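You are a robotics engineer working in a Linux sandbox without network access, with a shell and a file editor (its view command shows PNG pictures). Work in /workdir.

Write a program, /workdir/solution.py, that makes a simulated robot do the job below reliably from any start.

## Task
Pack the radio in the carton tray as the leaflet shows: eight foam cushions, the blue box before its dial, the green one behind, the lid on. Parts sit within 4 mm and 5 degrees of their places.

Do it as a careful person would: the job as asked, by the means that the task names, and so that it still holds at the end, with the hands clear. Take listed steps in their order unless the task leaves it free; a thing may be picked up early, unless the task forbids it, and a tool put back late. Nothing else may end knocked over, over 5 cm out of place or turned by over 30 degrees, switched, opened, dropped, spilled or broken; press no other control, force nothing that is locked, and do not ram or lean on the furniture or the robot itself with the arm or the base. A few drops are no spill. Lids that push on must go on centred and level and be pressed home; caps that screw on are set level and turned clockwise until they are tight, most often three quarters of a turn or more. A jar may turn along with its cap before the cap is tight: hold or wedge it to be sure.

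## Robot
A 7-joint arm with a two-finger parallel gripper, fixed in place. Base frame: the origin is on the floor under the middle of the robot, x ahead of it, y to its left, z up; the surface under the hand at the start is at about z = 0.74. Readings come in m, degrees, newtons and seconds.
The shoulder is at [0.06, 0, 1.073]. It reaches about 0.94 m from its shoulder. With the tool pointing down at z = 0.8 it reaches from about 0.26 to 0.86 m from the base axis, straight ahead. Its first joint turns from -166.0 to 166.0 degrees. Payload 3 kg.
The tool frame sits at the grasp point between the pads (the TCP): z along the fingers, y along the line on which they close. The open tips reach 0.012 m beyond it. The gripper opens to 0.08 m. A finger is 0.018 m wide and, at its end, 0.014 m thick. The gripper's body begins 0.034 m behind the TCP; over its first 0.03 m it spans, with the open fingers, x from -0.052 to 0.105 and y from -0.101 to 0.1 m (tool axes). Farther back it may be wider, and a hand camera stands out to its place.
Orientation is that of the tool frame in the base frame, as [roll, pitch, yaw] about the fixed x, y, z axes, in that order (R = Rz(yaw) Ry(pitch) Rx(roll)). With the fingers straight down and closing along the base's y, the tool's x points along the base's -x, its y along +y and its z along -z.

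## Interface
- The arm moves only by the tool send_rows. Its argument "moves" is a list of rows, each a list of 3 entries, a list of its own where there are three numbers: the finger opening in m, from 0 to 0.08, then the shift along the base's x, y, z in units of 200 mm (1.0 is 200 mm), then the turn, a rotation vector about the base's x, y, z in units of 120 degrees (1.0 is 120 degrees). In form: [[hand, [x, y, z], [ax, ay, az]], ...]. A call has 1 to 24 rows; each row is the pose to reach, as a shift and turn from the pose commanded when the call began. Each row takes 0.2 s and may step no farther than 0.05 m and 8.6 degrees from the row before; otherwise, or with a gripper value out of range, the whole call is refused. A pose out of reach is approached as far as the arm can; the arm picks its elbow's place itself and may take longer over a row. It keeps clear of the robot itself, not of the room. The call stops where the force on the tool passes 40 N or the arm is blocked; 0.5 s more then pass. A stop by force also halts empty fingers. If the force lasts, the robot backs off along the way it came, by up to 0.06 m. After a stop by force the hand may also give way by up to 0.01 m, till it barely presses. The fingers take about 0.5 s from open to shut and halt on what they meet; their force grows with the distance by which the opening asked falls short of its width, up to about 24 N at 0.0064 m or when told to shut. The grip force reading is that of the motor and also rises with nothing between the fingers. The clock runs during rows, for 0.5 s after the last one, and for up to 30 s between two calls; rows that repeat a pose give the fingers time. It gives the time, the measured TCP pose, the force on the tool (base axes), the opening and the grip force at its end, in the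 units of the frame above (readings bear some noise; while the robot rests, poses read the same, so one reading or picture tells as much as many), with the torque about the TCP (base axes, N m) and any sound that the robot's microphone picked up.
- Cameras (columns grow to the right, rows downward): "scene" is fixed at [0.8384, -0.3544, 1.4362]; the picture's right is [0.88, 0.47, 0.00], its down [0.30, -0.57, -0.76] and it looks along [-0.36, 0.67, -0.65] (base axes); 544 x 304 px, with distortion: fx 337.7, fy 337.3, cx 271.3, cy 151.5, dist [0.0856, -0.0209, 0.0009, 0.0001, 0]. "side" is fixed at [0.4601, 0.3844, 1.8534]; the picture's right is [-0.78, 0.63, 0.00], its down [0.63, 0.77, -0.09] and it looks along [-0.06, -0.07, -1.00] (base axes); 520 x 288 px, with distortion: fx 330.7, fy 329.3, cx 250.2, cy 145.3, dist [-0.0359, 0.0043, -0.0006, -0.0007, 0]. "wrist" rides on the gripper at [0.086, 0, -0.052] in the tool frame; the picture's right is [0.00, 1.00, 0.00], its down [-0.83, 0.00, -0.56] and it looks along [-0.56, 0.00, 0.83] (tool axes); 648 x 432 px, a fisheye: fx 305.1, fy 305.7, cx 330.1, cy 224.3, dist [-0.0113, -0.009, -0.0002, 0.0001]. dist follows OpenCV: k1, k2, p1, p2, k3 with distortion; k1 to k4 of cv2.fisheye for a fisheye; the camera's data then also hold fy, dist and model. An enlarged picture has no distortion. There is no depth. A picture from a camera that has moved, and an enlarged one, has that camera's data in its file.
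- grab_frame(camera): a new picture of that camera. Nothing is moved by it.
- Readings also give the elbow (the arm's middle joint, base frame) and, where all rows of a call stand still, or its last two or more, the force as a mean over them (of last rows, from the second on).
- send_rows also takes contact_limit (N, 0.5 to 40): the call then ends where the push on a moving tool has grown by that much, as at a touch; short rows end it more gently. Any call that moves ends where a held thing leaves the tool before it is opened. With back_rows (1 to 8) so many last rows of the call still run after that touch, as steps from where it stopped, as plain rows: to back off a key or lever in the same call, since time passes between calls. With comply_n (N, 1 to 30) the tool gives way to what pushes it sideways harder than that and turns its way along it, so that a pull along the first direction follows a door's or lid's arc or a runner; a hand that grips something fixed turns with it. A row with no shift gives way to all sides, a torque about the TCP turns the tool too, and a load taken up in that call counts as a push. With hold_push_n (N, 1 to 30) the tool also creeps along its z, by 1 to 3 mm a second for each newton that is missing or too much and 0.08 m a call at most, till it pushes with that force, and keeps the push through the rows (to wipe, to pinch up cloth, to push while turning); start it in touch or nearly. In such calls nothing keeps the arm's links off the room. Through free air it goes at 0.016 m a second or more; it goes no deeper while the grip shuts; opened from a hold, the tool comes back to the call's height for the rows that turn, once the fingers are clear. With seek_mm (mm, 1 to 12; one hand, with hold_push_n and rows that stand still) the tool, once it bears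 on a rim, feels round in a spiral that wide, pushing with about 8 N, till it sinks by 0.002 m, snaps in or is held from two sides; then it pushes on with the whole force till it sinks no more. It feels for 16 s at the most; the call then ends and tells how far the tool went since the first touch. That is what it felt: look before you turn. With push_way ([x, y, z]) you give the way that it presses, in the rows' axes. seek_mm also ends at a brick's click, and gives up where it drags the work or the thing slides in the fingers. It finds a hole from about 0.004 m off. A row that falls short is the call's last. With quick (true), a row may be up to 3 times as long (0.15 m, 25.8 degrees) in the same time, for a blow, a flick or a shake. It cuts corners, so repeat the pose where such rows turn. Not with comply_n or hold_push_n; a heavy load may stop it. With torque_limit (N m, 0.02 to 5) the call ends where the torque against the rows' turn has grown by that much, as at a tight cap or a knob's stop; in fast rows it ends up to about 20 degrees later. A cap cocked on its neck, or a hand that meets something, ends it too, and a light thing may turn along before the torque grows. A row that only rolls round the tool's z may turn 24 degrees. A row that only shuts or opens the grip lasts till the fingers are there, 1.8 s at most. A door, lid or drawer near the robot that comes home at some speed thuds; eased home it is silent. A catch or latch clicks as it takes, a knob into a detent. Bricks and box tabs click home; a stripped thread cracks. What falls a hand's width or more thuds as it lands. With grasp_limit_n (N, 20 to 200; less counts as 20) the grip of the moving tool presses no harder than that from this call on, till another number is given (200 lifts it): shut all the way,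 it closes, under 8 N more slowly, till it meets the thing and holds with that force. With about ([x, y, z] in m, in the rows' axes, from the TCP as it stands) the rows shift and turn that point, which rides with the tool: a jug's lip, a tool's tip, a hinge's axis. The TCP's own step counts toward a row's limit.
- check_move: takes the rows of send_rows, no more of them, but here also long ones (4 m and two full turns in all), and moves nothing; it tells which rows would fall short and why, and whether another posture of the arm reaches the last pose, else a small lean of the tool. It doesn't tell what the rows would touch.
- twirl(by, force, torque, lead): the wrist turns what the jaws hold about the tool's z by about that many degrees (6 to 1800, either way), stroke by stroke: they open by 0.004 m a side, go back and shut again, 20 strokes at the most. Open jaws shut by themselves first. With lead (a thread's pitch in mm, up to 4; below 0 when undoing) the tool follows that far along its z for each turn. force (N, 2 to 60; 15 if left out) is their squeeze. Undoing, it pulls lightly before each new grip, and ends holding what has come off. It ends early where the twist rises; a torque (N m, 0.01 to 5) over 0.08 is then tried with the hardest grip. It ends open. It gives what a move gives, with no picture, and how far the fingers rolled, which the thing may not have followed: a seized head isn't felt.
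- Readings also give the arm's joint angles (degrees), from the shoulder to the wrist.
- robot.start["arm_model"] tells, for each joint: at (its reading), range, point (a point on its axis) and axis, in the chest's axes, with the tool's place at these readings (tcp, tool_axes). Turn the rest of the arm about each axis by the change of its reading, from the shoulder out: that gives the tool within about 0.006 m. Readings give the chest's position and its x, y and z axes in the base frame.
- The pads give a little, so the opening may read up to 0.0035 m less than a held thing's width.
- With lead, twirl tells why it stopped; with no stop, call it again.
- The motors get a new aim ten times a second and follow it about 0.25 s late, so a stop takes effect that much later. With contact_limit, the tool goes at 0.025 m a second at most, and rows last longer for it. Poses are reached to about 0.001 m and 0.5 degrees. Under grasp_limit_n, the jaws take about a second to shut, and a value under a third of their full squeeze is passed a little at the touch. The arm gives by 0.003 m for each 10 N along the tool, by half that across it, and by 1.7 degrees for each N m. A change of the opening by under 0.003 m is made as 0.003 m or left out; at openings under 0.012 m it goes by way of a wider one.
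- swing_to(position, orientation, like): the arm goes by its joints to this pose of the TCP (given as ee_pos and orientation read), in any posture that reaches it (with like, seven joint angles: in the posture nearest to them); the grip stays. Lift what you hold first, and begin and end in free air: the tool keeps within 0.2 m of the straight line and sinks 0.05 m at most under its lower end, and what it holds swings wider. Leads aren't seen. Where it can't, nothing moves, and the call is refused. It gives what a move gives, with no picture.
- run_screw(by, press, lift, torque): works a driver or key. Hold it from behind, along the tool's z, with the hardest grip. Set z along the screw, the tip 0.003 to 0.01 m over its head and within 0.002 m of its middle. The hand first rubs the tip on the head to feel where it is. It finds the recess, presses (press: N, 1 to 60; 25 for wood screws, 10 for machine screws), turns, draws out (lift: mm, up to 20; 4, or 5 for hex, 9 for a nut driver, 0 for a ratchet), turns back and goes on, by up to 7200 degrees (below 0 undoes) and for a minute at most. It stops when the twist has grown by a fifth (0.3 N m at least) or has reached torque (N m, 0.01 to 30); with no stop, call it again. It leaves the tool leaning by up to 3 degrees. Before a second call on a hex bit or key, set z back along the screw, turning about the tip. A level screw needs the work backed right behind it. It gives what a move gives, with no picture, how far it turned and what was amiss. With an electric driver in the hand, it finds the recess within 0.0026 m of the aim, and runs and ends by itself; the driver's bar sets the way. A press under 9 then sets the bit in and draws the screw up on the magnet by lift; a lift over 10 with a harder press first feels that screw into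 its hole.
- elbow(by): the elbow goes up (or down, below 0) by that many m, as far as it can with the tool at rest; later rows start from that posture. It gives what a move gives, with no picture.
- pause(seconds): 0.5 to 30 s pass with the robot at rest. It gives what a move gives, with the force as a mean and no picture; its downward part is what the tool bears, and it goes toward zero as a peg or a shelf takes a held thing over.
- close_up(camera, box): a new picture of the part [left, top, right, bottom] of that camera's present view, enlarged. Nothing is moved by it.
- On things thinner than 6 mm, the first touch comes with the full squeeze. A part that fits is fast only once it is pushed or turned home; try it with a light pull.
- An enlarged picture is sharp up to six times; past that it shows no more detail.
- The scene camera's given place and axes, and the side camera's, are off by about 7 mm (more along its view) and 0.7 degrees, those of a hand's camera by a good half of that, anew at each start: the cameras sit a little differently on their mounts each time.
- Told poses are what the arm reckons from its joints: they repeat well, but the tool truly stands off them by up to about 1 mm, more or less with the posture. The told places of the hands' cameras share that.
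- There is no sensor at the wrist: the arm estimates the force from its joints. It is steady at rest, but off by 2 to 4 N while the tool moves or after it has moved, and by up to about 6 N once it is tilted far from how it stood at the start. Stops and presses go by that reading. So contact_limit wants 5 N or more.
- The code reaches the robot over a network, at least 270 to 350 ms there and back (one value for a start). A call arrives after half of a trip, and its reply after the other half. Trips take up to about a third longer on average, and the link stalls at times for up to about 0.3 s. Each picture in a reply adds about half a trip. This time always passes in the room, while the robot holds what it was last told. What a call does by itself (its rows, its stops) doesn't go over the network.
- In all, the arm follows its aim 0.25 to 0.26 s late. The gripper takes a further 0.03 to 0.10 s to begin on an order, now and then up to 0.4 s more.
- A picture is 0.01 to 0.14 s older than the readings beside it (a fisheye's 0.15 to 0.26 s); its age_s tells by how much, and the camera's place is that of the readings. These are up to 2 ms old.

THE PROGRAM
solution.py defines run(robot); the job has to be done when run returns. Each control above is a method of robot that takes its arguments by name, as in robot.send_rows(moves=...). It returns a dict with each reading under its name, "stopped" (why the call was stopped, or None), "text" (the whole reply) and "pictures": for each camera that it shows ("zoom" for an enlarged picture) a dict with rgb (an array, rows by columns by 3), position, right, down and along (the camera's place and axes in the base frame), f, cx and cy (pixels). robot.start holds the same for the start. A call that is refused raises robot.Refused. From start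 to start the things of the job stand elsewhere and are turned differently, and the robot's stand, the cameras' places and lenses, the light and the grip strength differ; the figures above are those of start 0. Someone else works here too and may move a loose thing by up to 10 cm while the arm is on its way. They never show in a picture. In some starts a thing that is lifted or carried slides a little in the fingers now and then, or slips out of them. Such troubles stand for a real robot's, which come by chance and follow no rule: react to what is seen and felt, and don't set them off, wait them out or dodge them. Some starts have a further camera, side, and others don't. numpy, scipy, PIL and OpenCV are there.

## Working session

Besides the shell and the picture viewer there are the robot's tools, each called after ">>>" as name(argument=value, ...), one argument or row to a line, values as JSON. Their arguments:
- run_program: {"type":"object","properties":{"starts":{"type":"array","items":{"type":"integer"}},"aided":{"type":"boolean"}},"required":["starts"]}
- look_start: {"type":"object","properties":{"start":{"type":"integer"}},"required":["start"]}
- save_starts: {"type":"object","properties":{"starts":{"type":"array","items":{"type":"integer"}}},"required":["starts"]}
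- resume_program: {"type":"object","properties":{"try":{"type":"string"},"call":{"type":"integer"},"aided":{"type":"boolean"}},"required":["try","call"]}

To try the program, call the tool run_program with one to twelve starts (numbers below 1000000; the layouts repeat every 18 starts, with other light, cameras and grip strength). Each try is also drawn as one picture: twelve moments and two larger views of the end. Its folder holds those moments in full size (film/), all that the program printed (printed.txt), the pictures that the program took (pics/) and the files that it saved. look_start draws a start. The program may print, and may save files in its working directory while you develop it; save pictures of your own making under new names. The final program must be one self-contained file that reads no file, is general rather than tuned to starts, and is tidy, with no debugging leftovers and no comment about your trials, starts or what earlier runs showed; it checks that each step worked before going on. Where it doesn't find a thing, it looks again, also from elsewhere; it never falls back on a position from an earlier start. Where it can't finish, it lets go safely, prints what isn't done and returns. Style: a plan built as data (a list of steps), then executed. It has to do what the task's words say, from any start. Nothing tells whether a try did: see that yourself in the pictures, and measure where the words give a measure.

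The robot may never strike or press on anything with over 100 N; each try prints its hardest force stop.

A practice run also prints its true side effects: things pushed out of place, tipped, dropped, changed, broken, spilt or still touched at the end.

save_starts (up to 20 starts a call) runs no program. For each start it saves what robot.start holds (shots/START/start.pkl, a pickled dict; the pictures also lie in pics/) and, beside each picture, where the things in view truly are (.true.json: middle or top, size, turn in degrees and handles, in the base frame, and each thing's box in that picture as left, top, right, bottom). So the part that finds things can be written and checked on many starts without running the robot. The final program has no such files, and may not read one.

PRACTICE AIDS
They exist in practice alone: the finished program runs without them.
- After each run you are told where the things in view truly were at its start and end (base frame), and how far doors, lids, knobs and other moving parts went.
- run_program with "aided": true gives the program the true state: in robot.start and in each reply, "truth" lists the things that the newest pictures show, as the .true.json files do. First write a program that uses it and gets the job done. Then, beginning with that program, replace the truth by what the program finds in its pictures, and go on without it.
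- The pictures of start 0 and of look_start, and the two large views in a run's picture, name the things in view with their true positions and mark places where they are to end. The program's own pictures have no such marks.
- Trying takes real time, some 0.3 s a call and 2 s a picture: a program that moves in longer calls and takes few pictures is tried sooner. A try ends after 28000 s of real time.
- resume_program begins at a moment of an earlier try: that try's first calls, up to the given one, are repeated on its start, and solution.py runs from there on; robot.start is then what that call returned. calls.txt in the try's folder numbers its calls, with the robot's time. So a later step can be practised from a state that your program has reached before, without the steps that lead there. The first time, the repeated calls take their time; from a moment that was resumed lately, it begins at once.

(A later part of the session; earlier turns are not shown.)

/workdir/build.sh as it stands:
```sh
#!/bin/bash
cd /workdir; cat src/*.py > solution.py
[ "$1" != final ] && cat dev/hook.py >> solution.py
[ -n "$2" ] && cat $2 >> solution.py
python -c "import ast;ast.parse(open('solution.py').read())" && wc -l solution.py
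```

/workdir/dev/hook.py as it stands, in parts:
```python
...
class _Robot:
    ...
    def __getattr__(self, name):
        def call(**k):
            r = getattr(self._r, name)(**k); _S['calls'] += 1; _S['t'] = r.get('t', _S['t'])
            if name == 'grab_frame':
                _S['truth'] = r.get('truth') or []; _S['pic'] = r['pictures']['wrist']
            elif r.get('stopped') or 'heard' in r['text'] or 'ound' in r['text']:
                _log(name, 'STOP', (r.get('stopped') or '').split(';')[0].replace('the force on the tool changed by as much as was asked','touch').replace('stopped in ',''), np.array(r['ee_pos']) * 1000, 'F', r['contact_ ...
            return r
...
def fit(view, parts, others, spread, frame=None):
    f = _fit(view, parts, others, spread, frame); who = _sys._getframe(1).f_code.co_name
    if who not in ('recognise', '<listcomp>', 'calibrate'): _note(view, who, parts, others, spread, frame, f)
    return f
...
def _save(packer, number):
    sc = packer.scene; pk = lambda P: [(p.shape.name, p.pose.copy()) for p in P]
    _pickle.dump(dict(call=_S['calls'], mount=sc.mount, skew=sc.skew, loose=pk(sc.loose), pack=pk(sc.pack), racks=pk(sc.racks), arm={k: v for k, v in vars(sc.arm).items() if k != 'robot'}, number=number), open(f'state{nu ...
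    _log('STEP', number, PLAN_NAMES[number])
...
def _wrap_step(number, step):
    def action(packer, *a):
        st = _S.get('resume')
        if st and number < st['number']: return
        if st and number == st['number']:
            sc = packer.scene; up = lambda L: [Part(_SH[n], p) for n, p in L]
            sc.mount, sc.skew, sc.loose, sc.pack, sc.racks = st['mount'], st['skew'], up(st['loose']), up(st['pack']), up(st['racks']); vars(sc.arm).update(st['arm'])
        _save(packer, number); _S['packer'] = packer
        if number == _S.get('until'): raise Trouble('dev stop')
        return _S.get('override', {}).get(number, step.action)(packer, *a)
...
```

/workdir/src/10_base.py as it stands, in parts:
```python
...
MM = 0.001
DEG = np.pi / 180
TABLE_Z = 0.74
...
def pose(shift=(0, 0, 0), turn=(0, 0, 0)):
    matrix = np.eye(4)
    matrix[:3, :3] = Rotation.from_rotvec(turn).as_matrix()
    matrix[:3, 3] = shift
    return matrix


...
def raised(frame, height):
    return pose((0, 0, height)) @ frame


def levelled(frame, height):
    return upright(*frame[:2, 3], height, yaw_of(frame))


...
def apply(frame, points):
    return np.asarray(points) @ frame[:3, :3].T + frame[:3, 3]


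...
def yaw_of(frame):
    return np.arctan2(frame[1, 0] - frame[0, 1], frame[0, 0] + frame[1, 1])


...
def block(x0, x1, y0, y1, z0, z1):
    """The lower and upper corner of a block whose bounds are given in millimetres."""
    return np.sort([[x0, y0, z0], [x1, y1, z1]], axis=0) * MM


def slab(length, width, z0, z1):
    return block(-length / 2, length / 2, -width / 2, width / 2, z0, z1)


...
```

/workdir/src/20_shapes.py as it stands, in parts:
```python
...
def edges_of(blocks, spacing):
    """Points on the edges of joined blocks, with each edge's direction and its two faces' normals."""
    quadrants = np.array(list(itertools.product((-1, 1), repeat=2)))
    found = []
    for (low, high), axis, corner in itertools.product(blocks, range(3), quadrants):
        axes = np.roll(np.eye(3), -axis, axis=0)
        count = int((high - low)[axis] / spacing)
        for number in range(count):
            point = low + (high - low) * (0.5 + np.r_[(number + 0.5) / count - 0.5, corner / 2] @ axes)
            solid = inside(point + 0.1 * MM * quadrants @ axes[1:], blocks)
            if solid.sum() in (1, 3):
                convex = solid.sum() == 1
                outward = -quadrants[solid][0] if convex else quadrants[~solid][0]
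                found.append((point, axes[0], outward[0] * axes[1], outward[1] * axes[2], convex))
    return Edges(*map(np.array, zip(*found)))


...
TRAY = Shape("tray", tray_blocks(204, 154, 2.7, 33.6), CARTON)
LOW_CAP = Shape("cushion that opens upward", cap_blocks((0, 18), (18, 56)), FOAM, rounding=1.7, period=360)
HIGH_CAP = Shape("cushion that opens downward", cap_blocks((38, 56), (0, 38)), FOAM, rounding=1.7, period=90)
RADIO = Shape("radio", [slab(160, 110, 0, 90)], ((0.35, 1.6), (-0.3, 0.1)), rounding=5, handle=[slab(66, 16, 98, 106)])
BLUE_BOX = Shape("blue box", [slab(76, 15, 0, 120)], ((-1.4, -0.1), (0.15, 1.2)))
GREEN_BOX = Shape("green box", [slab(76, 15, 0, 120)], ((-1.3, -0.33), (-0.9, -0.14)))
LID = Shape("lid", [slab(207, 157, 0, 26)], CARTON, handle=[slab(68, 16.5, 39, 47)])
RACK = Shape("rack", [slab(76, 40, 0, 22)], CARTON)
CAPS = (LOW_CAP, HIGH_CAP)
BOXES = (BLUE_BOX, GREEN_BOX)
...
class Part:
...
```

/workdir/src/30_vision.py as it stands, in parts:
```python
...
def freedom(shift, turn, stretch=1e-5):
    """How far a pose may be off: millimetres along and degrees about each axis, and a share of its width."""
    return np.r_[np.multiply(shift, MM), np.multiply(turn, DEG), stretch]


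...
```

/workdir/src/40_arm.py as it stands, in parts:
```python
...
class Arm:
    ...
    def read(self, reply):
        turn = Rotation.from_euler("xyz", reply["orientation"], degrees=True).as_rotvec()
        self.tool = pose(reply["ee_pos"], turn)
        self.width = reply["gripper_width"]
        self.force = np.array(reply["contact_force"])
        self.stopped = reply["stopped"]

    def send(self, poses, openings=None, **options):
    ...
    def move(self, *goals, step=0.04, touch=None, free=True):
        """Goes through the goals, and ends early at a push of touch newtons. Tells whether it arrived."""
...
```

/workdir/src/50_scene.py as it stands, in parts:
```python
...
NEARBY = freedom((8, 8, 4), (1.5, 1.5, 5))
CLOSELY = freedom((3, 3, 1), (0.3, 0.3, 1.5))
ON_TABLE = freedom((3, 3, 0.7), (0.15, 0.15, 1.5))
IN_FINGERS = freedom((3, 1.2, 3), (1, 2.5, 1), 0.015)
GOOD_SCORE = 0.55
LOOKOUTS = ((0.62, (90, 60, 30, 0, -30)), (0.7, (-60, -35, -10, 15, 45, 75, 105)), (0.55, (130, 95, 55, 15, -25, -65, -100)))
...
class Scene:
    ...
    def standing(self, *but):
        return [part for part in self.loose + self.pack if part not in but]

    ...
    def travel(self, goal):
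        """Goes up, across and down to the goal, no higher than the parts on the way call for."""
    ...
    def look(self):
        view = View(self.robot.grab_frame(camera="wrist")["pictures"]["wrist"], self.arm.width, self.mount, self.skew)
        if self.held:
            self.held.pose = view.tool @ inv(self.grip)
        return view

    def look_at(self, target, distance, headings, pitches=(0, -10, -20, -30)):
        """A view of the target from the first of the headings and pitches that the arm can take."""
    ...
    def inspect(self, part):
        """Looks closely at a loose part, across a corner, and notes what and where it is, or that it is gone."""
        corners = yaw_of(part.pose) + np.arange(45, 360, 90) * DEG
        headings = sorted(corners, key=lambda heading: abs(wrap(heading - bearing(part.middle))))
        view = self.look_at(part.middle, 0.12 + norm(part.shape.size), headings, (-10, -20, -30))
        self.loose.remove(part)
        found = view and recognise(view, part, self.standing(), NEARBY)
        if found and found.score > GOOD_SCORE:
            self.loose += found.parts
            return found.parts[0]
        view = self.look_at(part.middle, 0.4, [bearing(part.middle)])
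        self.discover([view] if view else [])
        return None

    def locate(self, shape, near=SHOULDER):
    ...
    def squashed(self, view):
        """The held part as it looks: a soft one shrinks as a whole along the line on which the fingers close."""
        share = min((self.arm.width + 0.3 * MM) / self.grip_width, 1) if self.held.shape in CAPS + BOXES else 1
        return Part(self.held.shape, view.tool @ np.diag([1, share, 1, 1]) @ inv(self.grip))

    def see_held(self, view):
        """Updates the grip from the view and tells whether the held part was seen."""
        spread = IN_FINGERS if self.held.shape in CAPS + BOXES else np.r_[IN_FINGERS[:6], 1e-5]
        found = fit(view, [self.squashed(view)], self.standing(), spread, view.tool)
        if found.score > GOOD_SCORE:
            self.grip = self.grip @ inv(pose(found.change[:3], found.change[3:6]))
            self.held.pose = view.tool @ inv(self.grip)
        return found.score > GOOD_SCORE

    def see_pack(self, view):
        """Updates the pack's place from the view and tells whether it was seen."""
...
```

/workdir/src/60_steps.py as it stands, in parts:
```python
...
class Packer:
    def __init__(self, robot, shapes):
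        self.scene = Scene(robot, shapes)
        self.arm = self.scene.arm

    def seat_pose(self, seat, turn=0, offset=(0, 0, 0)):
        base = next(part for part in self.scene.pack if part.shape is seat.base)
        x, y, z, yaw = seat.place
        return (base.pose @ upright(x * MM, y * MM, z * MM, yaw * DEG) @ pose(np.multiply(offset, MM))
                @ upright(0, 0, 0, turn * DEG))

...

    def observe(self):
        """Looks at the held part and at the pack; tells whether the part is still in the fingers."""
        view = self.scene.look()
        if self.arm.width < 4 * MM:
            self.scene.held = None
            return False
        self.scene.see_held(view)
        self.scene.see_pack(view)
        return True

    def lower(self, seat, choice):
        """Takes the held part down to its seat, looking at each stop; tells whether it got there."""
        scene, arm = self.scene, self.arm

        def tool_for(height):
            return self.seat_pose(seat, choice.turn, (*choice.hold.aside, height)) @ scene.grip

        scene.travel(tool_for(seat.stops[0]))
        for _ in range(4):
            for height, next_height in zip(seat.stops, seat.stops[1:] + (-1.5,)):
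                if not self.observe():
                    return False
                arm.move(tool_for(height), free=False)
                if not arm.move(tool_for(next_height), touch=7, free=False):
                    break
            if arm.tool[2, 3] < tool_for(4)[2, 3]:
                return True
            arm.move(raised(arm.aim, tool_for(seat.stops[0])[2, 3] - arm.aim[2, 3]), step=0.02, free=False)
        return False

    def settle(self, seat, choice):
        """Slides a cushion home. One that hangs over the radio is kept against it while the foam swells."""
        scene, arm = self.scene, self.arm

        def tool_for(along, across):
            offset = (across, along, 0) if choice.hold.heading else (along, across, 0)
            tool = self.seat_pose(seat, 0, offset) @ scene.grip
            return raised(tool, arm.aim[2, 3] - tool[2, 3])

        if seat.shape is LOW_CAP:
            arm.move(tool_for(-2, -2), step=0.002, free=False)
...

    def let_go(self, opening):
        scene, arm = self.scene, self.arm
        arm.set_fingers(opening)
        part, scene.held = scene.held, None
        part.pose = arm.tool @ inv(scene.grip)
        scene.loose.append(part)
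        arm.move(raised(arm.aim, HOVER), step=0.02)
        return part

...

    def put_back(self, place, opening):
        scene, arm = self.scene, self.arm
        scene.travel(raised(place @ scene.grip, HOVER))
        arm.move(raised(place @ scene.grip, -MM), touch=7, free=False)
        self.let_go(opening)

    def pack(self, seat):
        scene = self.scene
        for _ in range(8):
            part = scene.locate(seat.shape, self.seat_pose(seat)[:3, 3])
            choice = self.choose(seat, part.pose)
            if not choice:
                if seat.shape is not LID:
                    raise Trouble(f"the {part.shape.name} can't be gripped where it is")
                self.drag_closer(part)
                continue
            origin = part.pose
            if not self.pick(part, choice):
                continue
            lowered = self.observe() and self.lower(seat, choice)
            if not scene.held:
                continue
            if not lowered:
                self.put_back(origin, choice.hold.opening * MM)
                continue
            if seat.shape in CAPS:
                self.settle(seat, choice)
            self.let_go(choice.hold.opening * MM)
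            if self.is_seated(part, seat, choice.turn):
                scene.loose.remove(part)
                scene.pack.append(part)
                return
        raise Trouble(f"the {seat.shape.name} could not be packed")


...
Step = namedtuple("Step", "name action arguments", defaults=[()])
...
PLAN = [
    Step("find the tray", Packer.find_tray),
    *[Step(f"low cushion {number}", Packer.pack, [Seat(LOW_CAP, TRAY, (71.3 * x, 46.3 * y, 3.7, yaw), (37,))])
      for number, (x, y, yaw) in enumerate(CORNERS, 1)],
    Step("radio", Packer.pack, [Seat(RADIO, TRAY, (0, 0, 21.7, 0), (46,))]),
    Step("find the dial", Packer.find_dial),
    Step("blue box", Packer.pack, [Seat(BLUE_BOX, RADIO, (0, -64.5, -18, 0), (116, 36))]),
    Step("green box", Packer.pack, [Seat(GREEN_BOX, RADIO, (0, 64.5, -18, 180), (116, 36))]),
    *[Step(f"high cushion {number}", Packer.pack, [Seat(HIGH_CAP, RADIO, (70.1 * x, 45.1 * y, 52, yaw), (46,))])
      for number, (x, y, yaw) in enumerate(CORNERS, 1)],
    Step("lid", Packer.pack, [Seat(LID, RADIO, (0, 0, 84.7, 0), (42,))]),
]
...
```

```bash
cd /workdir && python - <<'E'
p='src/20_shapes.py'; s=open(p).read()
s=s.replace("        count = int((high - low)[axis] / spacing)\n","        count = int((high - low)[axis] / min(spacing, norm(high - low) / 8))\n")
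s=s.replace("handle=[slab(66, 16, 98, 106)])","handle=[slab(68, 16, 98, 106.4)])")
s=s.replace("(0.15, 1.2)))","(0.15, 1.2)), rounding=1)").replace("(-0.9, -0.14)))","(-0.9, -0.14)), rounding=1)")
s=s.replace("handle=[slab(68, 16.5, 39, 47)])","""
            handle=[slab(72, 16.5, 40, 48), *(block(side * 36, side * 44.5, -8, 8, 26, 26.3) for side in (-1, 1))])""").replace("CARTON, \n","CARTON,\n")
open(p,'w').write(s)

p='src/50_scene.py'; s=open(p).read()
s=s.replace('''CLOSELY = freedom((3, 3, 1), (0.3, 0.3, 1.5))
ON_TABLE = freedom((3, 3, 0.7), (0.15, 0.15, 1.5))
IN_FINGERS = freedom((3, 1.2, 3), (1, 2.5, 1), 0.015)
''','''LEVEL = freedom((3, 3, 0.4), (0.15, 0.15, 1.5))
CLOSELY = freedom((1.2, 1.2, 0.4), (0.15, 0.15, 0.8))
IN_FINGERS = freedom((3, 1.2, 3), (1, 2.5, 1))
# Heights in millimetres over the table at which parts stand: on the table, on a board, in a rack or in the pack.
RESTS = {TRAY: [0], LOW_CAP: [0, 3.7, 9], HIGH_CAP: [0, 3.7, 9, 73.7], RADIO: [0, 9, 21.7],
         BLUE_BOX: [3.7, 11], GREEN_BOX: [3.7, 11], LID: [0, 9, 106.4]}
''').replace("ON_TABLE","LEVEL")
s=s.replace('''        if found and found.score > GOOD_SCORE:
            self.loose += found.parts
''','''        if found and found.score > GOOD_SCORE:
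            part, = found.parts
            rest = min(TABLE_Z + np.multiply(RESTS[part.shape], MM), key=lambda height: abs(height - part.pose[2, 3]))
            level = fit(view, [Part(part.shape, levelled(part.pose, rest))], self.standing(), LEVEL)
            found = level if level.score > found.score - 0.1 else found
            self.loose += found.parts
''')
s=s.replace("""spread = IN_FINGERS if self.held.shape in CAPS + BOXES else np.r_[IN_FINGERS[:6], 1e-5]
""","""spread = np.r_[IN_FINGERS[:6], 0.6 * MM / self.arm.width if self.held.shape in CAPS + BOXES else 1e-5]
""").replace("self.arm.width + 0.3 * MM","self.arm.width + 0.6 * MM")
open(p,'w').write(s)

p='src/60_steps.py'; s=open(p).read()
s=s.replace("ON_TABLE","LEVEL")
old=s[s.index("    def observe(self"):s.index("    def let_go")]
new='''    def observe(self):
        """Looks at the held part and at the pack; tells whether the part is still in the fingers."""
        scene = self.scene
        view = scene.look()
        if self.arm.width < 4 * MM:
            scene.held = None
            return False
        scene.see_held(view)
        if scene.held.shape is not LID:
            scene.see_pack(view)
        return True

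    def lower(self, seat, choice):
        """Takes the held part down to its seat, looking at each stop; tells whether it got there."""
        scene, arm = self.scene, self.arm

        def tool_for(height):
            return self.seat_pose(seat, choice.turn, (*choice.hold.aside, height)) @ scene.grip

        scene.travel(tool_for(seat.stops[0]))
        for _ in range(3):
            for height, next_height in zip(seat.stops, seat.stops[1:]):
                if not self.observe():
                    return False
                arm.move(tool_for(height), free=False)
                if not arm.move(tool_for(next_height), touch=6, free=False):
                    break
            if arm.tool[2, 3] < tool_for(4.5)[2, 3]:
                return True
            arm.move(raised(arm.aim, tool_for(seat.stops[0])[2, 3] - arm.aim[2, 3]), step=0.02, free=False)
        return False

    def settle(self, seat, choice):
        """Slides a cushion home. One that hangs over the radio is kept against it while the foam swells."""
        scene, arm = self.scene, self.arm

        def tool_for(along, across):
            offset = (across, along, 0) if choice.hold.heading else (along, across, 0)
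            tool = self.seat_pose(seat, 0, offset) @ scene.grip
            return raised(tool, arm.aim[2, 3] - tool[2, 3])

        if seat.shape is LOW_CAP:
            arm.move(tool_for(-2, -2), step=0.002, free=False)
            return
        widths = np.linspace(arm.width / MM, 48, 7)
        arm.move(tool_for(-0.5, -10 * (1 - widths[0] / 56)), step=0.001, free=False)
        arm.send(np.repeat([tool_for(-0.5, -10 * (1 - width / 56)) for width in widths[1:]], 4, axis=0),
                 np.repeat(widths[1:] * MM, 4))
        arm.move(tool_for(2.5, -1.4), step=0.001, free=False)
        arm.send([arm.aim] * 12, np.repeat([52, 56, 62], 4) * MM)
        arm.move(tool_for(2.5, 3.8), tool_for(2.5, 0), step=0.001, free=False)

'''
s=s.replace(old,new)
s=s.replace("(37,))","(37, -1.5))").replace("21.7, 0), (46,))","21.7, 0), (46, -1.5))").replace("(116, 36))","(116, 36, -1.5))").replace("yaw), (46,))","yaw), (46, 1.5))").replace("(42,))","(42, -4))")
s=s.replace("            lowered = self.observe() and self.lower(seat, choice)","            lowered = self.lower(seat, choice)")
s=s.replace('''                scene.pack.append(part)
                return
''','''                scene.pack.append(part)
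                self.seated[seat] = part
                return
''')
s=s.replace("        self.arm = self.scene.arm\n","        self.arm = self.scene.arm\n        self.seated = {}\n")
s=s.replace('''    def put_back(self''','''    def review(self):
        """Looks over the pack from above, fills each seat that has lost its part, and measures where the lid goes."""
        scene = self.scene
        radio = next(part for part in scene.pack if part.shape is RADIO)
        tops = {seat: part for seat, part in self.seated.items() if seat.shape is HIGH_CAP}
        headings = yaw_of(radio.pose) + np.arange(4) * 90 * DEG
        views = [scene.look_at(apply(radio.pose, (0, 0, 0.108)), 0.19, [heading], [12]) for heading in headings]
        frames = []
        for view in filter(None, views):
            ideal = [radio] + [Part(HIGH_CAP, self.seat_pose(seat)) for seat in tops]
            others = scene.standing(radio, *tops.values())
            found = fit(view, ideal, others, LEVEL, raised(radio.pose, 0.1))
            frames.append(found.parts[0].pose)
            for part in found.parts[1:]:
                fit(view, [part], others + [other for other in found.parts if other is not part], CLOSELY)
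        radio.pose = levelled(np.mean(frames, axis=0), radio.pose[2, 3])
        for seat, part in tops.items():
            part.pose = self.seat_pose(seat)

    def put_back(self''')
s=s.replace('''    Step("lid",''','''    Step("check the pack", Packer.review),
    Step("lid",''')
open(p,'w').write(s)
p='dev/hook.py'; s=open(p).read()
s=s.replace("number=number)","number=number, seated=[(n, sc.pack.index(packer.seated[st.arguments[0]])) for n, st in enumerate(PLAN) if st.arguments and st.arguments[0] in packer.seated])")
s=s.replace("vars(sc.arm).update(st['arm'])","vars(sc.arm).update(st['arm']); packer.seated = {PLAN[n].arguments[0]: sc.pack[i] for n, i in st['seated']}")
s=s.replace("'F', r['contact_force'], 'w'","'F', r['contact_force'], 'T', r['torque'], 'w'")
open(p,'w').write(s)
E
./build.sh dev
```

```text
1106 solution.py
```

>>> run_program(
  starts=[0,7],
  aided=true,
)

```text
start 0: the program ran to its end; ended at 337 s after 146 calls; force stops 0; side effects: none; picture: runs/018_start0/film.png
truly, at the start (base frame, m): shallow carton tray middle [0.51, 0.381, 0.757], turned 83.0 degrees; foam cushion cap middle [0.125, 0.545, 0.777], turned -43.0 degrees; foam cushion cap middle [0.192, 0.483, 0.777], turned 47.0 degrees; foam cushion cap middle [0.26, 0.421, 0.777], turned 137.0 degrees; foam cushion cap middle [0.328, 0.494, 0.777], turned -133.0 degrees; foam cushion cap middle [0.26, 0.556, 0.777], turned 179.0 degrees; foam cushion cap middle [0.193, 0.619, 0.777], turned -87.0 degrees; foam cushion cap middle [0.328, 0.63, 0.777], turned 5.0 degrees; foam cushion cap middle [0.396, 0.567, 0.777], turned 91.0 degrees; red table radio middle [0.565, 0.143, 0.802], turned 37.0 degrees; blue lead box middle [0.682, 0.042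, 0.811], turned 44.0 degrees; green aerial box middle [0.712, 0.01, 0.811], turned 44.0 degrees; carton lid with a handle middle [0.757, 0.224, 0.773], turned -46.0 degrees; board for foam cushions middle [0.274, 0.571, 0.744], turned -43.0 degrees; leaflet for the packed radio middle [0.694, 0.586, 0.873], turned -46.0 degrees
truly, at the end (base frame, m): shallow carton tray middle [0.509, 0.379, 0.757], turned 83.0 degrees; foam cushion cap middle [0.197, 0.526, 0.777], turned -20.0 degrees; foam cushion cap middle [0.472, 0.455, 0.772], turned -97.0 degrees; foam cushion cap middle [0.563, 0.443, 0.772], turned 173.0 degrees; foam cushion cap middle [0.546, 0.303, 0.772], turned 83.0 degrees; foam cushion cap middle [0.26, 0.556, 0.777], turned -177.0 degrees; foam cushion cap middle [0.193, 0.619, 0.777], turned -88.0 degrees; foam cushion cap middle [0.328, 0.63, 0.777], turned 2.0 degrees; foam cushion cap middle [0.396, 0.567, 0.777], turned 92.0 degrees; red table radio middle [0.565, 0.143, 0.802], turned 37.0 degrees; blue lead box middle [0.682, 0.042, 0.811], turned 44.0 degrees; green aerial box middle [0.712, 0.01, 0.811], turned 44.0 degrees; carton lid with a handle middle [0.757, 0.224, 0.773], turned -46.0 degrees; board for foam cushions middle [0.274, 0.571, 0.744], turned -43.0 degrees
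Stopped because the cushion that opens upward could not be packed. Not done: low cushion 4, radio, find the dial, blue box, green box, high cushion 1, high cushion 2, high cushion 3, high cushion 4, check the pack, lid

start 7: the program ran to its end; ended at 775 s after 355 calls; force stops 0; side effects: none; picture: runs/018_start7/film.png
truly, at the start (base frame, m): shallow carton tray middle [0.612, 0.395, 0.757], turned 29.0 degrees; foam cushion cap middle [0.258, 0.552, 0.777], turned -37.0 degrees; foam cushion cap middle [0.332, 0.496, 0.777], turned 53.0 degrees; foam cushion cap middle [0.405, 0.441, 0.777], turned 143.0 degrees; foam cushion cap middle [0.465, 0.52, 0.777], turned -127.0 degrees; foam cushion cap middle [0.392, 0.576, 0.777], turned -175.0 degrees; foam cushion cap middle [0.319, 0.631, 0.777], turned -81.0 degrees; foam cushion cap middle [0.452, 0.655, 0.777], turned 11.0 degrees; foam cushion cap middle [0.526, 0.6, 0.777], turned 97.0 degrees; red table radio middle [0.766, 0.1, 0.802], turned -50.0 degrees; blue lead box middle [0.842, 0.01, 0.811], turned 40.0 degrees; green aerial box middle [0.87, -0.024, 0.811], turned 40.0 degrees; carton lid with a handle middle [0.927, 0.187, 0.773], turned -50.0 degrees
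truly, at the end (base frame, m): shallow carton tray middle [0.611, 0.395, 0.757], turned 29.0 degrees; foam cushion cap middle [0.527, 0.4, 0.772], turned -61.0 degrees; foam cushion cap middle [0.651, 0.469, 0.772], turned -151.0 degrees; foam cushion cap middle [0.572, 0.32, 0.772], turned 29.0 degrees; foam cushion cap middle [0.695, 0.389, 0.772], turned 119.0 degrees; foam cushion cap middle [0.696, 0.389, 0.842], turned 158.0 degrees; foam cushion cap middle [0.529, 0.4, 0.842], turned 17.0 degrees; foam cushion cap middle [0.652, 0.468, 0.842], turned -145.0 degrees; foam cushion cap middle [0.572, 0.321, 0.842], turned 88.0 degrees; red table radio middle [0.612, 0.394, 0.815], turned 29.0 degrees; blue lead box middle [0.644, 0.339, 0.804], turned 28.0 degrees; green aerial box middle [0.583, 0.451, 0.804], turned 29.0 degrees; carton lid with a handle middle [0.613, 0.394, 0.872], turned 29.0 degrees; leaflet for the packed radio middle [0.858, 0.57, 0.873], turned -45.0 degrees; board for foam cushions middle [0.404, 0.592, 0.744], turned -37.0 degrees
```

```bash
cd /workdir && awk '/STEP 4/{f=1} f' runs/018_start0/log.txt | cut -c1-150 | head -14; echo;  grep -E "SEATED|STEP 1[34]" runs/018_start7/log.txt | cut -c1-100; awk '/STEP 13/{f=1} f' runs/018_start7/log.txt | cut -c1-170
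```

```text
[79 186s] STEP 4 low cushion 4
[81 192s]   v26 inspect lowx1 0.74/188 moved [ 3.4 -3.8  2.2][ 0.1  0.3 -0.2] vs [ 0.7 -0.5 -0. ] yaw 0.7 tilt 0.3/0
[81 192s]   v26 inspect lowx1 0.74/188 moved [ 0.1 -0.  -0.1][ 0.   0.  -0.1] vs [ 0.6 -0.5 -0.1] yaw 0.6 tilt 0.0/0
[81 192s] CHOOSE low (-71.3, 46.3, 3.7, 270) (90, 'head -81 pitch 0')
[83 196s]   v27 pick lowx1 0.83/130 moved [-0.1  0.8 -0.1][0.1 0.  0.3] vs [ 1.1  0.2 -0.2] yaw 0.9 tilt 0.1/0
[86 201s] fingers 0 -> 9.2 F [-0.9  0.4 -0.1]
[88 205s] send_rows STOP row 6: the held thing left the tool [233.3 480.5 841.2] F [-0.4, 1.9, -0.9] T [0.02, 0.02, 0.09] w 0.0 []
[89 205s] lower False [-227.4  124.5   47.6][  0.3   0.2 -22.6] [-0.4  1.9 -0.9]
[103 234s] discover [('radio', [567, 146]), ('lid', [760, 227]), ('high', [329, 634]), ('high', [193, 622]), ('high', [392, 570]), ('blue box', [683, 
[109 275s]   v36 inspect lowx1 0.73/185 moved [-1.7  1.3  2.6][ 0.2  0.2 -0.1] vs [ 0.6 -0.4  0.2] yaw 0.5 tilt 0.3/0
[109 275s]   v36 inspect lowx1 0.73/185 moved [ 0.  -0.   0.1][ 0.  0. -0.] vs [ 0.5 -0.3  0.1] yaw 0.5 tilt 0.1/0
[109 275s] CHOOSE low (-71.3, 46.3, 3.7, 270) (90, 'head -52 pitch 0')
[115 285s]   v37 inspect lowx1 0.74/185 moved [-0.3 -0.  -0.4][ 0.1  0.2 -0. ] vs [ 0.3 -0.3 -0.4] yaw 0.5 tilt 0.3/0
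[115 285s]   v37 inspect lowx1 0.74/185 moved [ 0.2 -0.1 -0.2][ 0.  0. -0.] vs [ 0.3 -0.4 -0.2] yaw 0.5 tilt 0.1/0

[45 121s] SEATED low True [ 0.6 -0.   0. ][ 0.  0. -0.]
[62 153s] SEATED low True [2.6 0.2 0. ][ 0.   0.  -0.3]
[79 184s] SEATED low True [0.2 0.  0. ][ 0.   0.  -0.1]
[96 214s] SEATED low True [ 0.1 -0.1  0. ][0.  0.  0.2]
[111 241s] SEATED radio True [ 0.2 -0.   0. ][ 0.   0.  -0.3]
[140 301s] SEATED blue box False [0.3 0.5 2.1][ 0.1  0.1 -0.3]
[158 332s] SEATED blue box True [2.  0.1 0. ][ 0.   0.  -0.3]
[236 504s] SEATED green box True [ 2.3 -1.5  0. ][ 0.   0.  -0.1]
[259 557s] SEATED high True [0.7 0.3 0. ][0.  0.  0.2]
[281 610s] SEATED high True [ 0.6 -1.   0. ][ 0.   0.  -0.9]
[301 654s] SEATED high True [ 0.2 -1.   0. ][0.  0.  0.4]
[322 700s] SEATED high True [ 0.3 -0.   0. ][0.  0.  0.5]
[322 700s] STEP 13 check the pack
[328 714s] STEP 14 lid
[355 774s] SEATED lid True [1.3 0.2 0. ][0.  0.  1.5]
[322 700s] STEP 13 check the pack
[328 714s]   v91 review radiox5 0.82/424 moved [ 0.  -0.1  0.3][-0.1 -0.2  0.4]0 vs [-0.3  0.3  0.2] yaw 0.3 tilt 0.2/0
[328 714s]   v91 review highx1 0.84/92 moved [ 0.2 -0.  -0.2][-0.1 -0.   0.4] vs [ 0.6 -0.2 -0.4] yaw -15.3 tilt 0.3/90
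[328 714s]   v91 review highx1 0.85/91 moved [-0.3 -0.5 -0.1][-0.   0.  -1.4] vs [-0.6  0.2  0.3] yaw -26.1 tilt 0.2/90
[328 714s]   v91 review highx1 0.75/91 moved [0.1 0.1 0.1][-0.   0.   0.5] vs [-0.4 -0.3  0.3] yaw -28.2 tilt 0.2/90
[328 714s]   v91 review highx1 0.85/93 moved [-0.2 -0.2 -0. ][0. 0. 0.] vs [-1.  -0.6 -0.3] yaw -18.7 tilt 0.2/90
[328 714s]   v92 review radiox5 0.83/425 moved [-0.1 -0.1  0.4][-0.   0.1  0.4]-0 vs [-0.7  0.2  0.3] yaw 0.2 tilt 0.1/0
[328 714s]   v92 review highx1 0.81/84 moved [-0.   0.1 -0.2][0.  0.1 0.1] vs [ 0.1 -0.3  0.1] yaw -15.7 tilt 0.1/90
[328 714s]   v92 review highx1 0.89/78 moved [-0.3 -0.7 -0.1][-0. -0. -1.] vs [-0.8  0.2 -0.1] yaw -25.8 tilt 0.1/90
[328 714s]   v92 review highx1 0.81/93 moved [ 0.1  0.  -0.1][-0.  0.  0.] vs [-0.6 -0.2 -0.1] yaw -28.8 tilt 0.1/90
[328 714s]   v92 review highx1 0.78/107 moved [ 0.1 -0.3  0. ][-0.1  0.  -0. ] vs [-1.1 -0.9  0.2] yaw -18.8 tilt 0.2/90
[328 714s]   v93 review radiox5 0.81/430 moved [-0.2 -0.3  0.4][-0.1  0.   0.4]-0 vs [-0.7 -0.1  0.3] yaw 0.3 tilt 0.1/0
[328 714s]   v93 review highx1 0.81/93 moved [-0.1  0.2  0.2][-0.   0.1  0. ] vs [ 0.1 -0.5  0.4] yaw -15.7 tilt 0.2/90
[328 714s]   v93 review highx1 0.82/95 moved [-0.5 -0.5 -0.2][ 0.   0.  -1.3] vs [-0.8 -0.3 -0.1] yaw -26.1 tilt 0.2/90
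[328 714s]   v93 review highx1 0.87/92 moved [ 0.1 -0.2 -0.3][-0.  -0.   0.4] vs [-0.7 -0.4 -0.3] yaw -28.4 tilt 0.1/90
[328 714s]   v93 review highx1 0.76/94 moved [0.2 0.1 0.1][-0.   0.1 -0.4] vs [-0.7 -1.1  0.3] yaw -19.2 tilt 0.1/90
[328 714s] STEP 14 lid
[331 724s]   v94 inspect lidx1 0.75/201 moved [ 6.2 -5.6  3.9][0.  0.1 0.6] vs [-0.6  0.2 -0.7] yaw 0.6 tilt 0.2/0
[331 724s]   v94 inspect lidx1 0.75/201 moved [ 0.2  0.2 -0.3][0. 0. 0.] vs [-0.8  0.2 -0.3] yaw 0.6 tilt 0.0/0
[331 724s] CHOOSE lid (0, 0, 84.7, 0) None
[333 730s] send_rows STOP row 1: touch [838.5 191.6 787.1] F [-1.0, -0.1, 1.2] T [0.02, 0.02, 0.08] w 0.0 []
[335 735s] DRAGGED [846.3 191.1 748.7] [-0.4 -0.3 -1.5]
[337 738s]   v95 inspect lidx1 0.74/201 moved [-1.5 -1.3  0.2][-0.3  0.2  0.1] vs [-0.9  0.8 -0. ] yaw 0.7 tilt 0.4/0
[337 738s]   v95 inspect lidx1 0.74/201 moved [0.1 0.2 0.1][-0.1  0.1  0. ] vs [-1.   0.7  0.1] yaw 0.8 tilt 0.1/0
[337 738s] CHOOSE lid (0, 0, 84.7, 0) (0, 'head -108 pitch -20')
[339 743s]   v96 pick lidx1 0.82/106 moved [0.3 0.5 0.1][ 0.1 -0.1 -0.1] vs [-1.5  0.6  0.2] yaw 0.7 tilt 0.0/0
[342 748s] fingers 0 -> 15.4 F [-0.5 -0.5  0.9]
[345 755s]   v97 see_held lidx1 0.73/84 moved [-0.1  1.   0. ][ 0.2 -0.1 -0.1]0 vs [-0.3 -0.   0.3] yaw 0.0 tilt 0.3/0
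[347 759s] send_rows STOP row 3: touch [612.5 393.8 893.5] F [0.5, 0.1, -1.9] T [0.05, -0.09, 0.25] w 0.0154 []
[347 759s] lower True [-0.8  0.3  1.8][ 0.3 -0.  -0.1] [ 0.5  0.1 -1.9]
[348 760s] fingers 36 -> 36.3 F [ 0.6 -0.1 -2.6]
[350 762s]   v98 see_pack trayx12 0.00/0 moved [0. 0. 0.][0. 0. 0.]0 vs [ 0.6 -0.6 -0.2] yaw 0.1 tilt 0.0/0
[353 770s]   v99 see_pack trayx12 0.00/0 moved [0. 0. 0.][0. 0. 0.]0 vs [ 0.6 -0.6 -0.2] yaw 0.1 tilt 0.0/0
[355 774s]   v100 see_pack trayx12 0.61/143 moved [ 1.8 -0.3  0.1][-0.  -0.  -1.6]-0 vs [ 2.3 -0.  -0.1] yaw -1.5 tilt 0.0/0
[355 774s]   v100 is_seated lidx1 0.74/176 moved [0.3 0.2 1. ][-0.  0.  0.] vs [-0.9 -0.2 -0.6] yaw 0.2 tilt 0.0/0
[355 774s] SEATED lid True [1.3 0.2 0. ][0.  0.  1.5]
[355 774s] END real 663 cpu 66
```

```bash
cd /workdir; ls; cat build.sh; wc -l src/*.py dev/*.py; cat src/10_base.py src/20_shapes.py
```

```text
build.sh
dev
pics
runs
shots
solution.py
src
start0
v
#!/bin/bash
cd /workdir; cat src/*.py > solution.py
[ "$1" != final ] && cat dev/hook.py >> solution.py
[ -n "$2" ] && cat $2 >> solution.py
python -c "import ast;ast.parse(open('solution.py').read())" && wc -l solution.py
   98 src/10_base.py
   95 src/20_shapes.py
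  250 src/30_vision.py
   94 src/40_arm.py
  183 src/50_scene.py
  290 src/60_steps.py
   27 dev/col.py
   65 dev/geo.py
   96 dev/hook.py
   47 dev/lib.py
   11 dev/m2.py
   55 dev/measure.py
   35 dev/mini.py
   14 dev/mont.py
   14 dev/rel.py
   13 dev/show.py
    8 dev/showset.py
   17 dev/t1.py
   18 dev/t2.py
    5 dev/t3.py
   19 dev/t4.py
   15 dev/t5.py
    8 dev/t6.py
   16 dev/t7.py
   15 dev/t8.py
   15 dev/t9.py
   28 dev/x1.py
   42 dev/x2.py
 1593 total
"""Packs the radio in its carton tray: cushions, radio, boxes, cushions, lid.

Every part is found in the wrist camera's pictures by fitting the edges of a block model to it.
Poses are 4 x 4 matrices; lengths are in metres and angles in radians.
"""
import itertools
from collections import namedtuple
from dataclasses import dataclass

import cv2
import numpy as np
from numpy.linalg import inv, norm
from scipy.optimize import least_squares
from scipy.spatial.transform import Rotation

MM = 0.001
DEG = np.pi / 180
TABLE_Z = 0.74


class Trouble(Exception):
    """A step can't be finished."""


# ---------------------------------------------------------------- geometry

def pose(shift=(0, 0, 0), turn=(0, 0, 0)):
    matrix = np.eye(4)
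    matrix[:3, :3] = Rotation.from_rotvec(turn).as_matrix()
    matrix[:3, 3] = shift
    return matrix


def upright(x, y, z, yaw=0.0):
    return pose((x, y, z), (0, 0, yaw))


def raised(frame, height):
    return pose((0, 0, height)) @ frame


def levelled(frame, height):
    return upright(*frame[:2, 3], height, yaw_of(frame))


def motion(frame, change):
    """What a change along the frame's axes (shift, turn and a stretch along y) does in the base frame."""
    return frame @ pose(change[:3], change[3:6]) @ np.diag([1, 1 + change[6], 1, 1]) @ inv(frame)


def apply(frame, points):
    return np.asarray(points) @ frame[:3, :3].T + frame[:3, 3]


def turn_of(frame):
    return Rotation.from_matrix(frame[:3, :3]).as_rotvec()


def yaw_of(frame):
    return np.arctan2(frame[1, 0] - frame[0, 1], frame[0, 0] + frame[1, 1])


def lean_of(frame):
    return np.arccos(min(abs(frame[2, 2]), 1.0))


def wrap(angle, period=2 * np.pi):
    return (angle + period / 2) % period - period / 2


def unit(vectors):
    return vectors / (norm(vectors, axis=-1, keepdims=True) + 1e-12)


def block(x0, x1, y0, y1, z0, z1):
    """The lower and upper corner of a block whose bounds are given in millimetres."""
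    return np.sort([[x0, y0, z0], [x1, y1, z1]], axis=0) * MM


def slab(length, width, z0, z1):
    return block(-length / 2, length / 2, -width / 2, width / 2, z0, z1)


def inside(points, blocks):
    points = points[..., None, :]
    return ((points > blocks[:, 0]) & (points < blocks[:, 1])).all(axis=-1).any(axis=-1)


def blocked(points, eye, blocks):
    """Tells for each point whether one of the blocks lies between it and the eye."""
    rays = (eye - points + 1e-9)[:, None]
    first = (blocks[:, 0] - points[:, None]) / rays
    second = (blocks[:, 1] - points[:, None]) / rays
    enter = np.minimum(first, second).max(axis=2)
    leave = np.maximum(first, second).min(axis=2)
    return ((leave > np.maximum(enter, 0)) & (enter < 1)).any(axis=1)


# ---------------------------------------------------------------- the parts

Edges = namedtuple("Edges", "points along first second convex")


def edges_of(blocks, spacing):
    """Points on the edges of joined blocks, with each edge's direction and its two faces' normals."""
    quadrants = np.array(list(itertools.product((-1, 1), repeat=2)))
    found = []
    for (low, high), axis, corner in itertools.product(blocks, range(3), quadrants):
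        axes = np.roll(np.eye(3), -axis, axis=0)
        count = int((high - low)[axis] / min(spacing, norm(high - low) / 8))
        for number in range(count):
            point = low + (high - low) * (0.5 + np.r_[(number + 0.5) / count - 0.5, corner / 2] @ axes)
            solid = inside(point + 0.1 * MM * quadrants @ axes[1:], blocks)
            if solid.sum() in (1, 3):
                convex = solid.sum() == 1
                outward = -quadrants[solid][0] if convex else quadrants[~solid][0]
                found.append((point, axes[0], outward[0] * axes[1], outward[1] * axes[2], convex))
    return Edges(*map(np.array, zip(*found)))


class Shape:
    """A kind of part: blocks in a frame whose origin is in the middle of its underside.

    Its colour is a range of log(red / green) and one of log(blue / green). It looks the same from above
    after a turn by its period.
    """

    def __init__(self, name, blocks, colour, rounding=0.4, period=180, handle=()):
        self.name = name
        self.blocks = np.array([*blocks, *handle])
        self.size = np.ptp(np.concatenate(blocks), axis=0)
        self.colour = np.array(colour).T
        self.period = period * DEG
        self.edges = edges_of(self.blocks, norm(self.size) / 30)
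        shares = np.array(list(itertools.product(np.linspace(0.15, 0.85, 5), np.linspace(0.2, 0.8, 3), [1])))
        self.skin = np.concatenate([low + (high - low) * shares + (0, 0, 0.2 * MM) for low, high in blocks])
        self.rounding = np.where(self.edges.points[:, 2] < self.size[2] + MM, rounding * MM, 0) * self.edges.convex


def cap_blocks(plate, walls):
    return [slab(56, 56, *plate), block(-28, -10, -28, 28, *walls), block(-10, 28, -28, -10, *walls)]


def tray_blocks(length, width, wall, height):
    x, y = length / 2 - wall, width / 2 - wall
    ends = [block(side * x, side * length / 2, -width / 2, width / 2, 3.7, height) for side in (-1, 1)]
    sides = [block(-x, x, side * y, side * width / 2, 3.7, height) for side in (-1, 1)]
    return [slab(length, width, 0, 3.7)] + ends + sides


CARTON = ((0.08, 0.4), (-0.6, -0.17))
FOAM = ((-0.07, 0.07), (-0.1, 0.06))
TRAY = Shape("tray", tray_blocks(204, 154, 2.7, 33.6), CARTON)
LOW_CAP = Shape("cushion that opens upward", cap_blocks((0, 18), (18, 56)), FOAM, rounding=1.7, period=360)
HIGH_CAP = Shape("cushion that opens downward", cap_blocks((38, 56), (0, 38)), FOAM, rounding=1.7, period=90)
RADIO = Shape("radio", [slab(160, 110, 0, 90)], ((0.35, 1.6), (-0.3, 0.1)), rounding=5, handle=[slab(68, 16, 98, 106.4)])
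BLUE_BOX = Shape("blue box", [slab(76, 15, 0, 120)], ((-1.4, -0.1), (0.15, 1.2)), rounding=1)
GREEN_BOX = Shape("green box", [slab(76, 15, 0, 120)], ((-1.3, -0.33), (-0.9, -0.14)), rounding=1)
LID = Shape("lid", [slab(207, 157, 0, 26)], CARTON,
            handle=[slab(72, 16.5, 40, 48), *(block(side * 36, side * 44.5, -8, 8, 26, 26.3) for side in (-1, 1))])
RACK = Shape("rack", [slab(76, 40, 0, 22)], CARTON)
CAPS = (LOW_CAP, HIGH_CAP)
BOXES = (BLUE_BOX, GREEN_BOX)


@dataclass(eq=False)
class Part:
    shape: Shape
    pose: np.ndarray

    @property
    def middle(self):
        return apply(self.pose, (0, 0, self.shape.size[2] / 2))


def moved(parts, move):
    return [Part(part.shape, move @ part.pose) for part in parts]


def touches(points, parts, aside, above):
    """Whether a point is in or under one of the parts, grown by these margins."""
    growth = [(-aside, -aside, -1), (aside, aside, above)]
    return any(inside(apply(inv(part.pose), points), part.shape.blocks + growth).any() for part in parts)


def hand_blocks(opening):
    """Both fingers, the gripper's body and the camera, in the tool's frame."""
    half = opening / MM / 2
    tips = [block(-9.5, 9.5, side * half, side * (half + 14), -10, 12) for side in (-1, 1)]
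    roots = [block(-11, 11, side * half, side * (half + 27), -34, -10) for side in (-1, 1)]
    return np.array(tips + roots + [block(-52, 35, -102, 102, -100, -34), block(35, 105, -22, 22, -100, -34)])
```

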